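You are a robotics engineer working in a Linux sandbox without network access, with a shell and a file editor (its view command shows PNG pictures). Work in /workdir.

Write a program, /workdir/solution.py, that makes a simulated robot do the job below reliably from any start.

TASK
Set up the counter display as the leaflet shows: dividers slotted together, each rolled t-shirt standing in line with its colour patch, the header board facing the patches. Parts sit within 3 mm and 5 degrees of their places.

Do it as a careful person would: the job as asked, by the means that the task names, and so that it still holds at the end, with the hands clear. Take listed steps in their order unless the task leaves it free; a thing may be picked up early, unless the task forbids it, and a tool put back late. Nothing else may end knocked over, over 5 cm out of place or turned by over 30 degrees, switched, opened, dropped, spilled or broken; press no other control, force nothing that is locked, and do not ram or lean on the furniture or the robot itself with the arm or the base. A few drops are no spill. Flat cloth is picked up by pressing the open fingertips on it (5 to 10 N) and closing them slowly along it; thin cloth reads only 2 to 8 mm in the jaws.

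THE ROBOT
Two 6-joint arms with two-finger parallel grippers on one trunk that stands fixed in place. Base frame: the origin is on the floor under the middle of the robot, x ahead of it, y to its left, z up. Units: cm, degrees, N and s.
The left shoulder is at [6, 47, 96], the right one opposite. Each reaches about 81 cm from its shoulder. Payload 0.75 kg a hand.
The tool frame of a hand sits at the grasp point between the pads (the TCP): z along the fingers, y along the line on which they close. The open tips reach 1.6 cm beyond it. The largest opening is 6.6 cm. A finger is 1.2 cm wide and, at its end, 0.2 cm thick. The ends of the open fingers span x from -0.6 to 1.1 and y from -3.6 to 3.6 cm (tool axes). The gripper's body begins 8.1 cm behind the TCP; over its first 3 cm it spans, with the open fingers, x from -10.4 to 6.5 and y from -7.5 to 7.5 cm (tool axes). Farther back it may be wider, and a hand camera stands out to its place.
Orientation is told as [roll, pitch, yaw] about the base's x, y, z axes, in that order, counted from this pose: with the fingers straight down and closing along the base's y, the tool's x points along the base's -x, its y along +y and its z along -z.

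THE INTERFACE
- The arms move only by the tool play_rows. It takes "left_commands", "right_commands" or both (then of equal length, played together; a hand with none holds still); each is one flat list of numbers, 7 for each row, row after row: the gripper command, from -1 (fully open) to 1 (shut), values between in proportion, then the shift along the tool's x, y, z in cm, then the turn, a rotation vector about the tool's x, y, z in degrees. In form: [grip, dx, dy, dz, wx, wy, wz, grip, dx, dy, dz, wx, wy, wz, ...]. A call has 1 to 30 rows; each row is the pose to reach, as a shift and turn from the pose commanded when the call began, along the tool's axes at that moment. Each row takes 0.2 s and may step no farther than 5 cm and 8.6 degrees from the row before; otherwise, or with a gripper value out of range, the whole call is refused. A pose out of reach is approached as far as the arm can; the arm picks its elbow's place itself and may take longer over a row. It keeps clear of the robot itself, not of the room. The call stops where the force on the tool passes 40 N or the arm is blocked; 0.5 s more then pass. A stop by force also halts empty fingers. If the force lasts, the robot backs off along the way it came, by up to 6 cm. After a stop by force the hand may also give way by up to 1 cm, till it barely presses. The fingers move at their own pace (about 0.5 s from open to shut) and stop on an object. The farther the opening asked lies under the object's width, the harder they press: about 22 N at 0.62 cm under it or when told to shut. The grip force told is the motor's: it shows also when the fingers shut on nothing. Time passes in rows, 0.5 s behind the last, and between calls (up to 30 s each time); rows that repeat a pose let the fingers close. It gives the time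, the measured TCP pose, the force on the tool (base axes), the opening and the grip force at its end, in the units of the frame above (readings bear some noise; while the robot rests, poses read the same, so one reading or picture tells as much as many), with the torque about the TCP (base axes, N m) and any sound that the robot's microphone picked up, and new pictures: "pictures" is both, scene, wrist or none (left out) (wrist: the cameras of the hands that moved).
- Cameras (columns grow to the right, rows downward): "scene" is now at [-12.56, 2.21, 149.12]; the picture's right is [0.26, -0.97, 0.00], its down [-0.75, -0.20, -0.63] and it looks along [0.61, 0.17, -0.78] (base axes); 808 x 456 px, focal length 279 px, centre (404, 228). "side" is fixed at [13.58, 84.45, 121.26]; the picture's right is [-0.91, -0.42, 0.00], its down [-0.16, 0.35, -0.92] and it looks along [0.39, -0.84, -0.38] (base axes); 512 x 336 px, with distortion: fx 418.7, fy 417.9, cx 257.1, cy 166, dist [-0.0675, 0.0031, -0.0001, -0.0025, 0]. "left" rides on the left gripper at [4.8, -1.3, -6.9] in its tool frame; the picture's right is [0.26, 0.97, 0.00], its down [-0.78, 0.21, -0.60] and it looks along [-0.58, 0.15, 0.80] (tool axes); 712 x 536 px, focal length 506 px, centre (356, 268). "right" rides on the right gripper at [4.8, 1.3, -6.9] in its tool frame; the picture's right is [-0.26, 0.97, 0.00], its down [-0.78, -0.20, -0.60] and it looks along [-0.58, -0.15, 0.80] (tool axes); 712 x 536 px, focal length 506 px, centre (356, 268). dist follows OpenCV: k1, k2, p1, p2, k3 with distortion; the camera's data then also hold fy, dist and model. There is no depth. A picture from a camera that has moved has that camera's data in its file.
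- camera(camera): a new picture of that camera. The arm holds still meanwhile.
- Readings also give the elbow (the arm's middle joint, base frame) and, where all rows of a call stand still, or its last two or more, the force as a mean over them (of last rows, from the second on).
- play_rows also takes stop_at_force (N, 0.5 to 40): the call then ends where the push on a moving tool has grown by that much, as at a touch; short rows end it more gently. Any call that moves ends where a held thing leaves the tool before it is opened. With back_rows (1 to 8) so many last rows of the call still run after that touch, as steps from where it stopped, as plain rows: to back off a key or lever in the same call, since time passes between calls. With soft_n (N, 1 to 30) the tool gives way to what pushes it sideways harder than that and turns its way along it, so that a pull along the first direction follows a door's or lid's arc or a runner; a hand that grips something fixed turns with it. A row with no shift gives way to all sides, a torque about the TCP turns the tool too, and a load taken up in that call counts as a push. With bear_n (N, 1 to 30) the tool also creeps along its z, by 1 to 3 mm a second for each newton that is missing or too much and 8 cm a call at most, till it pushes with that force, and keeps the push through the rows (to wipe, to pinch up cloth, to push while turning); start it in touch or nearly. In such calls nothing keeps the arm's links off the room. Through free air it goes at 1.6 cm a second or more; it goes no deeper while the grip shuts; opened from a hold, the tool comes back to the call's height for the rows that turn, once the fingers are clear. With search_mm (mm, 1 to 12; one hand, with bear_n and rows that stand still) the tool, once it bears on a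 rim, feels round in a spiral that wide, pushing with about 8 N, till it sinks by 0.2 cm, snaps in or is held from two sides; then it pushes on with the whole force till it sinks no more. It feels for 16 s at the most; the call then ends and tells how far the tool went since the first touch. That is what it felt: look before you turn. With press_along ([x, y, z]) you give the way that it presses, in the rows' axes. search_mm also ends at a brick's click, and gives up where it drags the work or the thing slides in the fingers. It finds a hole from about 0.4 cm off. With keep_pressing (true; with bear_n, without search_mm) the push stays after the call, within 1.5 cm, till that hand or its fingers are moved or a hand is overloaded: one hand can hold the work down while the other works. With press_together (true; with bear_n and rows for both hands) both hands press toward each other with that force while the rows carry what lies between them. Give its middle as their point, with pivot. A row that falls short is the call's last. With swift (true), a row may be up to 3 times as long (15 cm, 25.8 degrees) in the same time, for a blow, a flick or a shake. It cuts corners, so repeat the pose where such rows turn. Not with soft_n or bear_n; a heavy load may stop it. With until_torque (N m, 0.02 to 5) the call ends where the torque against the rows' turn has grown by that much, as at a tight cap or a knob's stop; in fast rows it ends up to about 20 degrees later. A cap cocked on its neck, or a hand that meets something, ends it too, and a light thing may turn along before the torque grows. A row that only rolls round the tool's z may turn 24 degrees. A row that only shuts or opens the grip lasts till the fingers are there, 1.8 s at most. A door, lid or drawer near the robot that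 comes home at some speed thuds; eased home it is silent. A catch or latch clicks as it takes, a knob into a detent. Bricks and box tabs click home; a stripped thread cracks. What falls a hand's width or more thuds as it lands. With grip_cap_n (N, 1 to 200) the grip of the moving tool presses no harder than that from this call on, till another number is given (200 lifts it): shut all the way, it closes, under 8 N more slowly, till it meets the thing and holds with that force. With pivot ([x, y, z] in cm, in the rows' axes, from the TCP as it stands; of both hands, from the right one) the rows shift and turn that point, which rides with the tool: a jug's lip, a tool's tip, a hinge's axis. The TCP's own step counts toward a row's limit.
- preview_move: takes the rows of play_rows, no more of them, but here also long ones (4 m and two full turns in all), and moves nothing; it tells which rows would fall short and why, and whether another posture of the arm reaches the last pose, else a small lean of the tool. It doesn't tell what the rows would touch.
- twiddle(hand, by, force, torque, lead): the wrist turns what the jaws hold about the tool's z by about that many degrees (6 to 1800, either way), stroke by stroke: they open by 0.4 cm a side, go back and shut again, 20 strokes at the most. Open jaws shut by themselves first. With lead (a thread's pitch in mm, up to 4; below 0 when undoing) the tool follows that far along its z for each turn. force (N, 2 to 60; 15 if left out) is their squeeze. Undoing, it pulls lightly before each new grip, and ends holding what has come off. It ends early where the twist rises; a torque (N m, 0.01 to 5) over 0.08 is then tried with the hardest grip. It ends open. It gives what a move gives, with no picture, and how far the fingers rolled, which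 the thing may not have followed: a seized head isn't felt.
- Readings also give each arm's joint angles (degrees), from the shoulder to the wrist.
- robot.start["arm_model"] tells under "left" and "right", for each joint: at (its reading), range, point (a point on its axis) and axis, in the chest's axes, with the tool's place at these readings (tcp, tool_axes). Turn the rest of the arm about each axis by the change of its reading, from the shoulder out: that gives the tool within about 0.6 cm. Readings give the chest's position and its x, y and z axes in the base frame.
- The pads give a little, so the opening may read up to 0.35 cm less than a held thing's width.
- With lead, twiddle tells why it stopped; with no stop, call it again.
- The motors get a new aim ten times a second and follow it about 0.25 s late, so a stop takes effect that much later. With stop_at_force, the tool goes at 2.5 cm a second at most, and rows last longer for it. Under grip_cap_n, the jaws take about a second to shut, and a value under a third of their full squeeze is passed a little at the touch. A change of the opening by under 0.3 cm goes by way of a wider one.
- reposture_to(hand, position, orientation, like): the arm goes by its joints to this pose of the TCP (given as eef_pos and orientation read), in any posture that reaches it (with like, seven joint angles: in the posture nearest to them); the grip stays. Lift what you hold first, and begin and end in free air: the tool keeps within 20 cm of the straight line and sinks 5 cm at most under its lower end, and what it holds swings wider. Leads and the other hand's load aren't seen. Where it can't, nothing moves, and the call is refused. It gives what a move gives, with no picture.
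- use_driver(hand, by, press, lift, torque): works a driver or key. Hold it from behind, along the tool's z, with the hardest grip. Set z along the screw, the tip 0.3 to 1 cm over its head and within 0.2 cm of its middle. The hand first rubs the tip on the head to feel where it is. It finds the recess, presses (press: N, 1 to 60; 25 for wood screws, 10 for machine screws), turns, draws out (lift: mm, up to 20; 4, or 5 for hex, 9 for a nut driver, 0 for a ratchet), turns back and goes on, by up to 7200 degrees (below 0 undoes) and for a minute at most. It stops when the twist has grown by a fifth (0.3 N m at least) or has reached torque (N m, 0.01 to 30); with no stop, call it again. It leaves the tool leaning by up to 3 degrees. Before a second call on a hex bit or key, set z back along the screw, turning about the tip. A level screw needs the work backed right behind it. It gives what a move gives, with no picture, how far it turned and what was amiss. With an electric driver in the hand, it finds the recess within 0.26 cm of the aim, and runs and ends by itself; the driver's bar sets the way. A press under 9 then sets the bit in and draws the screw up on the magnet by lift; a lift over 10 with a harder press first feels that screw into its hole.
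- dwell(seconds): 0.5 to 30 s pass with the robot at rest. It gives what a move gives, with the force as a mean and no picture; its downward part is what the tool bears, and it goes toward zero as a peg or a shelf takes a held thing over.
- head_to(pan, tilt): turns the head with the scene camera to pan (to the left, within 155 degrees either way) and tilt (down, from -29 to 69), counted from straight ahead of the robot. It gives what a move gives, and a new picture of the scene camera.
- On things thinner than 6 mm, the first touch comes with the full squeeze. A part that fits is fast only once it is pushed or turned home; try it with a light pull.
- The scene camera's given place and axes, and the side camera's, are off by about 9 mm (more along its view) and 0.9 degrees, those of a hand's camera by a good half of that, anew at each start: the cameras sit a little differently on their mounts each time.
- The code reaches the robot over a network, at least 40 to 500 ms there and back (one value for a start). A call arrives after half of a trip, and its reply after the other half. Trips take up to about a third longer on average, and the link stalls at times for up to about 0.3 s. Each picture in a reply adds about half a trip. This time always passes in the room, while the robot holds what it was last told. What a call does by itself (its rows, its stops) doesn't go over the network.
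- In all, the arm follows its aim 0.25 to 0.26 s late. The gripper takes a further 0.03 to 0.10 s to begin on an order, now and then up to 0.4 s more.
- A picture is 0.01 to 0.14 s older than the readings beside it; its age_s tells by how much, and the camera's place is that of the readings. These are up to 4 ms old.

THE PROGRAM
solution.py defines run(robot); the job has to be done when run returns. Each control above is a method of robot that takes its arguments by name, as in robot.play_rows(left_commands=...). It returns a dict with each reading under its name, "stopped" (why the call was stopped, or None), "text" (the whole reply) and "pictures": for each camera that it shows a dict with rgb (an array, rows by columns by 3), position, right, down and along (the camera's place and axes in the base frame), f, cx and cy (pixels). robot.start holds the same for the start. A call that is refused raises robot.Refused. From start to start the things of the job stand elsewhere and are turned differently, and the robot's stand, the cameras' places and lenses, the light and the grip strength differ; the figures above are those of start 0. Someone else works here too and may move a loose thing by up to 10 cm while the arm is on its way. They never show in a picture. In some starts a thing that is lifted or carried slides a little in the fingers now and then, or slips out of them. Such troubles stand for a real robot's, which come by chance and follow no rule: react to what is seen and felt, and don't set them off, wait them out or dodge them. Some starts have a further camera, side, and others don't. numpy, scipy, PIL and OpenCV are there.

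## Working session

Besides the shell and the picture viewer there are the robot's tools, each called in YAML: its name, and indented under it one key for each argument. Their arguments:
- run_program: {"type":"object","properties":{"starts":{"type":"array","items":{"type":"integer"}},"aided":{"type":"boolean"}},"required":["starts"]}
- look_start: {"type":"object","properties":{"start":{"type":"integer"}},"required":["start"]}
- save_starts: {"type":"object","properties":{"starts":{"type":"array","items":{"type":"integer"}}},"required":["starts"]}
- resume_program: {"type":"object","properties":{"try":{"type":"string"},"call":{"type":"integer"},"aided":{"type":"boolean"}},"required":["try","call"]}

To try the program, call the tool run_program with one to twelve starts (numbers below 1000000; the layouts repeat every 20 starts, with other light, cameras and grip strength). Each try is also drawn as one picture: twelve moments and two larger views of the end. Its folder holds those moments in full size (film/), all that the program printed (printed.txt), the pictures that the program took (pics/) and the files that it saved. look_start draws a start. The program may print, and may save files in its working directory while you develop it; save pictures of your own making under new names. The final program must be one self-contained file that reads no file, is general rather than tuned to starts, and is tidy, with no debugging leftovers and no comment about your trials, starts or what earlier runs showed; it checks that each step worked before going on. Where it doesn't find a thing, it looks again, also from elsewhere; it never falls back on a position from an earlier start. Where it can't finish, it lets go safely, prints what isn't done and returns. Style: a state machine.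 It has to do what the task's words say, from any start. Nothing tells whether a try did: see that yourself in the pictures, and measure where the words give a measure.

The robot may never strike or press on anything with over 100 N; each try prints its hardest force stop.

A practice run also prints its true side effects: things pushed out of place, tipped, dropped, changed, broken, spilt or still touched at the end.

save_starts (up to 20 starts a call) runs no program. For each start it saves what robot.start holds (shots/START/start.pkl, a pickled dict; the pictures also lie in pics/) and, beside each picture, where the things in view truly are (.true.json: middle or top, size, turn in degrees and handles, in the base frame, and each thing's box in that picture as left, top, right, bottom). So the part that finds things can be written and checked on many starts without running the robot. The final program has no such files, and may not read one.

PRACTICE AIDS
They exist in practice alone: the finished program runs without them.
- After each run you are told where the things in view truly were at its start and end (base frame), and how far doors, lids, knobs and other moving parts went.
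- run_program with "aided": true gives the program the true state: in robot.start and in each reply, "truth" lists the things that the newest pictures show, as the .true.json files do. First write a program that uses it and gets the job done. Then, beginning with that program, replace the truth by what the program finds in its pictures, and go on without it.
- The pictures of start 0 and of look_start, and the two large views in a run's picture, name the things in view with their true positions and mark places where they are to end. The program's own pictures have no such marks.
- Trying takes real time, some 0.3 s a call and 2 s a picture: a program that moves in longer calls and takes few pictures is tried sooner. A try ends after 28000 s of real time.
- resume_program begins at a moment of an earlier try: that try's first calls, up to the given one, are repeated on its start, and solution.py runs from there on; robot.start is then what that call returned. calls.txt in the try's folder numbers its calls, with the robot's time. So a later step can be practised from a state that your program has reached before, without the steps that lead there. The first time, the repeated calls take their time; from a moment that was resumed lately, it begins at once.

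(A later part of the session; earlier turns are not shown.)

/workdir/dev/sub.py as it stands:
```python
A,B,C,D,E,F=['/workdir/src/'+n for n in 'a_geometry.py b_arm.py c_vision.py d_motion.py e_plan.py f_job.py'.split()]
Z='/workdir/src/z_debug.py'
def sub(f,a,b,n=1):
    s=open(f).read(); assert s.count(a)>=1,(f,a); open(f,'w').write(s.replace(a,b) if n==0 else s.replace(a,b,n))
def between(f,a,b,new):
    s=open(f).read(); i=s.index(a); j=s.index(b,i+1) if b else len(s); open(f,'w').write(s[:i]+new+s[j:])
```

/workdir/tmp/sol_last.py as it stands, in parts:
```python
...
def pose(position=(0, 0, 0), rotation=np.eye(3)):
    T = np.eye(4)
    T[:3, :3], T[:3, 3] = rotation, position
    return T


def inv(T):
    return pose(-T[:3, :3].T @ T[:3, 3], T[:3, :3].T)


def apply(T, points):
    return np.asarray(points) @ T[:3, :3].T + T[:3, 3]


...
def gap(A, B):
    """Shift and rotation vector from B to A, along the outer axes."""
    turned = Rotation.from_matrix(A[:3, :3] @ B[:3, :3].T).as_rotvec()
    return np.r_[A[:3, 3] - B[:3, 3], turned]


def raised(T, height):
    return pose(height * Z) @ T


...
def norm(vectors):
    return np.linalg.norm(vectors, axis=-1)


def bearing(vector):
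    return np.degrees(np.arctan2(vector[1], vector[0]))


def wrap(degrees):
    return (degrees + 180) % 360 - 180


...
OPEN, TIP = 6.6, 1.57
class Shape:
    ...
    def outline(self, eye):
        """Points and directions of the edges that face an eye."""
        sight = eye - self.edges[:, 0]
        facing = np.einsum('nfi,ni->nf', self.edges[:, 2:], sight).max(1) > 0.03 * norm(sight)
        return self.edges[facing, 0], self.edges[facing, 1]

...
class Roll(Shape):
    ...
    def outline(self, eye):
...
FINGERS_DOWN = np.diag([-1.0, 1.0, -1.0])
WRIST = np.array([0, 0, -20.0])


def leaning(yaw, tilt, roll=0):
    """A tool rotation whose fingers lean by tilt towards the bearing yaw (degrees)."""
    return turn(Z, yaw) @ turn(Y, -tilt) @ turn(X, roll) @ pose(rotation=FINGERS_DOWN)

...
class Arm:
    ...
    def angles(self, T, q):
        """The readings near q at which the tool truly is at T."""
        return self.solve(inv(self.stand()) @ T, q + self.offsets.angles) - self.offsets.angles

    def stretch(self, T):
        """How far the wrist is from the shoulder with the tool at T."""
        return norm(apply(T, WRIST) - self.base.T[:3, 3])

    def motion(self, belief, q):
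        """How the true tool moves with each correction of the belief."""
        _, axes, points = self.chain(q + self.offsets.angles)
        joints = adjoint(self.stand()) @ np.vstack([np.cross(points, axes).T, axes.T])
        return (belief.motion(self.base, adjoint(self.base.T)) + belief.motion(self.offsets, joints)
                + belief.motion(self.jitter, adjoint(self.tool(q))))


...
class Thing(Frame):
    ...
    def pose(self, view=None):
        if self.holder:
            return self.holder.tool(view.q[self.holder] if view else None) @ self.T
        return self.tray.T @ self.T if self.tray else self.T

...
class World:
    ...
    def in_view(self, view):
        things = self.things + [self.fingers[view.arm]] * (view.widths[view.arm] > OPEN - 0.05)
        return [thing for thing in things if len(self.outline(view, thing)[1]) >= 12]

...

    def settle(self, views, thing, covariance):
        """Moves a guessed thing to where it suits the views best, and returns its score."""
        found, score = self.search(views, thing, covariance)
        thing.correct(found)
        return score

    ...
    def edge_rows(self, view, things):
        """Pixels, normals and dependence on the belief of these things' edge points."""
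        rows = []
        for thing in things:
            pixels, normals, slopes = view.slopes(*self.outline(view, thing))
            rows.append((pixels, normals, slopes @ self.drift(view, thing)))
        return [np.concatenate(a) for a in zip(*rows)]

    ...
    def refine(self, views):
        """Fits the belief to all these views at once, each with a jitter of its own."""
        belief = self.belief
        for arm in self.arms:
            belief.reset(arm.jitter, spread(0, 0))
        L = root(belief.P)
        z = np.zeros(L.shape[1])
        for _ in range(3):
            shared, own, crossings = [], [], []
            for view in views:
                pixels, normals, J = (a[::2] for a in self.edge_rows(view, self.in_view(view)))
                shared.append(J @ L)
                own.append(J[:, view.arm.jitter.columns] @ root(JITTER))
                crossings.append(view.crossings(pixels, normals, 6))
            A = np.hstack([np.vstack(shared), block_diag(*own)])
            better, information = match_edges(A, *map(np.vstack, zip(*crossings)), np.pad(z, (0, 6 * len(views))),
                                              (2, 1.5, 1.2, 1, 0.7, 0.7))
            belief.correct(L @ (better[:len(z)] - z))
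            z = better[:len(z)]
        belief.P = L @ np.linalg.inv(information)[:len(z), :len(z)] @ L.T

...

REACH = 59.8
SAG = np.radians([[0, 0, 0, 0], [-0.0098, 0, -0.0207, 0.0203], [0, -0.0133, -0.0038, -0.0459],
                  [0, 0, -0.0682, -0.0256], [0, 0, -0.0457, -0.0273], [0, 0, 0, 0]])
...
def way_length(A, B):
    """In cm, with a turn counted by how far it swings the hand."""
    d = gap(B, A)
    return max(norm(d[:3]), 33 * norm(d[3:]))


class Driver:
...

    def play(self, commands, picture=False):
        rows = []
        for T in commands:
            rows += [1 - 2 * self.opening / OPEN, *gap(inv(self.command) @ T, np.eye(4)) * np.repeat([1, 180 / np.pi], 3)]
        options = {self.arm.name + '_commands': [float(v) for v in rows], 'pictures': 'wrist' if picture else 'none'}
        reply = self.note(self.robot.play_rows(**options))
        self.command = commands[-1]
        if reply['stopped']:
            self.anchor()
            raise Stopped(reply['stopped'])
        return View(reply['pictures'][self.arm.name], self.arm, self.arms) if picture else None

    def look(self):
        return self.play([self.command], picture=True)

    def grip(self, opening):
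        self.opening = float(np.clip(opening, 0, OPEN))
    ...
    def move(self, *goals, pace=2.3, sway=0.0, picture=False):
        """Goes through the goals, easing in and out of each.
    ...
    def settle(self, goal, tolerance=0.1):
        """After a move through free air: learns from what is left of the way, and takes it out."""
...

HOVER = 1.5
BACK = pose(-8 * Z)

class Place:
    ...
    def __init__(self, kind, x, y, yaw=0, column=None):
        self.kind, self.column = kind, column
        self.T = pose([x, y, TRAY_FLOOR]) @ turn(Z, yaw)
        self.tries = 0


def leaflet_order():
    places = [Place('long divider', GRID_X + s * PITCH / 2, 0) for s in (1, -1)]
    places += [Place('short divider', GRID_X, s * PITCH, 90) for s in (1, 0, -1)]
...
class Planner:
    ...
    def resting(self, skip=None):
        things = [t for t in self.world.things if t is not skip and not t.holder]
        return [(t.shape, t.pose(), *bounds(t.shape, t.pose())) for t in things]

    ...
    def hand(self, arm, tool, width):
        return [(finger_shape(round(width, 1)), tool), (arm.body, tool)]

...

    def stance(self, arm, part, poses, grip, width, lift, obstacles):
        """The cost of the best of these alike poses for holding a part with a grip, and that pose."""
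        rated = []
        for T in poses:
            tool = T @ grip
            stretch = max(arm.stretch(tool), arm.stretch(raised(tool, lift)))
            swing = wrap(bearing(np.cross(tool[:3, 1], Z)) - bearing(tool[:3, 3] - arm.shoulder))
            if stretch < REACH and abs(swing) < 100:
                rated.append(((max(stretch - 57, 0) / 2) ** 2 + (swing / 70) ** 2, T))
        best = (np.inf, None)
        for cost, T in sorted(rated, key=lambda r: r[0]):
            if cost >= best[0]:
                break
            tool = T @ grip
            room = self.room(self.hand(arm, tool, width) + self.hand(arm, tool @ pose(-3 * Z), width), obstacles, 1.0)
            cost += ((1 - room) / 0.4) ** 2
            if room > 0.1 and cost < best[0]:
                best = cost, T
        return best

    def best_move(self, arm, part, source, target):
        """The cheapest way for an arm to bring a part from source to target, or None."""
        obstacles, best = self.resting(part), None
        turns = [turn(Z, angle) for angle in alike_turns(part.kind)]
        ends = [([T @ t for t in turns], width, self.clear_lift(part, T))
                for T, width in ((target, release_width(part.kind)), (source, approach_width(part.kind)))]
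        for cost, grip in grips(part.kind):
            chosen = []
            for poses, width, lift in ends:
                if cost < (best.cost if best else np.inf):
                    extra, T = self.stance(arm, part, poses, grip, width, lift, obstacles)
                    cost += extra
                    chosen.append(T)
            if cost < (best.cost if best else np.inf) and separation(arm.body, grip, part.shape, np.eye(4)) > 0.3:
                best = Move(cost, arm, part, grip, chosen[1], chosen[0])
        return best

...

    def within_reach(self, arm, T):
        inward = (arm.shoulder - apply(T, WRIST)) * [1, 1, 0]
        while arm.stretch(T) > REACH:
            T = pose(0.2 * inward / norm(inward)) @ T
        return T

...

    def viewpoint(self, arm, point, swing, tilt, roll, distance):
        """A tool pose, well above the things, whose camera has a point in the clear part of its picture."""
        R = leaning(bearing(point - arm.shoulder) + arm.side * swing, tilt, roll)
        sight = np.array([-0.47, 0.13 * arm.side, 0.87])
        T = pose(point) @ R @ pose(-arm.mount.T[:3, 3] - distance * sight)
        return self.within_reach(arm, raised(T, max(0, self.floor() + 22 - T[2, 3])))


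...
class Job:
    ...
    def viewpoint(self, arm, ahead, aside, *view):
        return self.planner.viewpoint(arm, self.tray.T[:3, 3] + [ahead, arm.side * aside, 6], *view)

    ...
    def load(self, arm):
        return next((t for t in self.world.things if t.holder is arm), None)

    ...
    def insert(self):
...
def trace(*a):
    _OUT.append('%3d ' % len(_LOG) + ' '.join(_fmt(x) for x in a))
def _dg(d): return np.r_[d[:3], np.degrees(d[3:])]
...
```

```bash
cd /workdir; mkdir -p bak/v3; cp src/* bak/v3/; python - <<'EOF'
import sys; sys.path.insert(0,'dev')
from sub import *
# --- vision
sub(C,'''        things = self.things + [self.fingers[view.arm]] * (view.widths[view.arm] > OPEN - 0.05)
        return [thing for thing in things if len(self.outline(view, thing)[1]) >= 12]''',
'''        return [thing for thing in self.things if len(self.outline(view, thing)[1]) >= 12]''')
sub(C,'''                pixels, normals, J = (a[::2] for a in self.edge_rows(view, self.in_view(view)))''',
'''                things = self.in_view(view) + [self.fingers[view.arm]]
                pixels, normals, J = (a[::2] for a in self.edge_rows(view, things))''')
sub(C,'''"""Fits the belief to all these views at once, each with a jitter of its own."""''','''"""Fits the belief to all these views, taken with open fingers, at once; each has a jitter of its own."""''')
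# --- arm
sub(B,'''WRIST = np.array([0, 0, -20.0])
''','''WRIST = np.array([0, 0, -20.0])
REACH = 60.4  # from the shoulder to the wrist
# For each joint: the range in which it is used, and the narrower one that is preferred.
USED = np.radians([(-165, 165), (-90, 69), (20, 160), (-85, 85), (22, 120), (-170, 170)])
LIKED = np.radians([(-150, 150), (-70, 65), (52, 140), (-55, 55), (42, 105), (-150, 150)])
''')
sub(B,'''    def motion(self, belief, q):''','''    def strain(self, T):
        """A cost that grows as the joints leave their preferred ranges for T; infinite if they can't go there."""
        q = self.angles(T, self.zero)
        excess = ((q[:, None] - LIKED) / (USED - LIKED)).max(1).clip(0)
        return 4 * excess @ excess if excess.max() < 1 and norm(gap(T, self.tool(q))) < 0.01 else np.inf

    def motion(self, belief, q):''')
# --- motion
sub(D,'REACH = 59.8\n','')
between(D,'    def play(','        options =','''    def play(self, commands, picture=False):
        poses = []
        for last, T in zip([self.command] + commands, commands):
            count = int(way_length(last, T) / ROW_LENGTH) + 1
            poses += [between(last, T, (i + 1) / count) for i in range(count)]
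        while len(poses) > ROWS:
            self.send(poses[:ROWS])
            poses = poses[ROWS:]
        return self.send(poses, picture)

    def send(self, commands, picture=False):
        rows = []
        for T in commands:
            d = gap(inv(self.command) @ T, np.eye(4))
            rows += [1 - 2 * self.opening / OPEN, *d[:3], *np.degrees(d[3:])]
''')
sub(D,'SAG = ','ROWS, ROW_LENGTH = 30, 3.8\nSAG = ')
between(D,'    def settle(',None,'''    def settle(self, goal, tolerance):
        """After a move through free air: learns from what is left of the way, and takes it out.

        Returns whether the tool has come near enough to go on."""
        arm = self.arm
        for attempt in range(5):
            if attempt:
                self.move(goal)
            left = arm.angles(goal, arm.q) - arm.q
            self.bias += 0.45 * left * np.clip([self.heading, -self.heading], 0, 1)
            self.bias = np.clip(self.bias, -0.015, 0.015)
            miss = gap(goal, arm.tool())
            trace('  settle', _dg(miss), np.degrees(left), self.heading)
            off = max(norm(miss[:2]), abs(miss[2]) / 2, 12 * norm(miss[3:]))
            if off < tolerance * (1 + attempt // 3 / 2):
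                break
        return off < tolerance + 0.2
''')
# --- planner
sub(E,'HOVER = 1.5\n','HOVER, HEADROOM = 1.5, 2.2\n')
between(E,'    def stance(','    def best_move(','''    def stance(self, arm, poses, grip, width, lift, obstacles):
        """The cost of the best of these alike poses for holding a part with a grip, and that pose."""
        rated, best = [], (np.inf, None)
        for T in poses:
            tool = T @ grip
            swing = wrap(bearing(np.cross(tool[:3, 1], Z)) - bearing(tool[:3, 3] - arm.shoulder))
            if tool[2, 2] < 0 and abs(swing) < 100 and max(arm.stretch(tool), arm.stretch(raised(tool, lift))) < REACH:
                rated.append(((swing / 70) ** 2, T))
        for cost, T in sorted(rated, key=lambda entry: entry[0]):
            tool = T @ grip
            if cost < best[0]:
                cost += max(arm.strain(tool), arm.strain(raised(tool, lift)))
            if cost < best[0]:
                hands = self.hand(arm, tool, width) + self.hand(arm, tool @ pose(-3 * Z), width)
                room = self.room(hands, obstacles, 1.0)
                cost += ((1 - room) / 0.4) ** 2 if room > 0.1 else np.inf
            if cost < best[0]:
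                best = cost, T
        return best

''')
sub(E,'self.stance(arm, part, poses,','self.stance(arm, poses,')
between(E,'    def within_reach(','    def viewpoint(','''    def within_reach(self, arm, T, reach=REACH - 1):
        inward = (arm.shoulder - apply(T, WRIST)) * [1, 1, 0]
        while arm.stretch(T) > reach and norm(inward) > 20:
            T, inward = pose(0.2 * inward / norm(inward)) @ T, inward * (1 - 0.2 / norm(inward))
        return T

    def way(self, arm, goal, width, load=None):
        """Tool poses that lead up, across and down to a goal, over whatever stands between."""
        start, obstacles = arm.tool(), self.resting()
        for height in max(start[2, 3], goal[2, 3]) + np.arange(0, 15):
            up, down = (self.within_reach(arm, raised(T, height - T[2, 3]), max(REACH - 1, arm.stretch(T) + 0.01))
                        for T in (start, goal))
            tools = [between(up, down, t) for t in np.linspace(0, 1, int(way_length(up, down) / 1.5) + 2)]
            movers = (self.hand(arm, T, width) + ([(load.shape, T @ load.T)] if load else []) for T in tools)
            if all(self.room(shapes, obstacles, HEADROOM) >= HEADROOM for shapes in movers):
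                break
        return [T for T, end in ((up, start), (down, goal)) if way_length(T, end) > 0.3] + [goal]

''')
sub(E,"        self.tries = 0\n","        self.tries = 0\n\n    def __str__(self):\n        return '%s at (%.1f, %.1f) in the tray' % (self.kind, *self.T[:2, 3])\n")
EOF
grep -n "look" runs/009_start3[235]/trace.txt runs/009_start2[457]/trace.txt | grep -oE "[a-z0-9-]+\*?:0\.[0-4][0-9]/[0-9]+" | awk -F'[:/]' '$3>50' | sort -t/ -k2 -n | tail -20 | tr '\n' ' '
```

```text
sh:0.16/55 sh:0.43/56 sh:0.23/57 sh:0.21/58 sh:0.15/59 he:0.45/60 sh:0.26/62 sh:0.19/63 he:0.48/64 sh:0.22/68 sh:0.13/71 sh:0.19/78 sh:0.35/78 sh:0.37/116 
```

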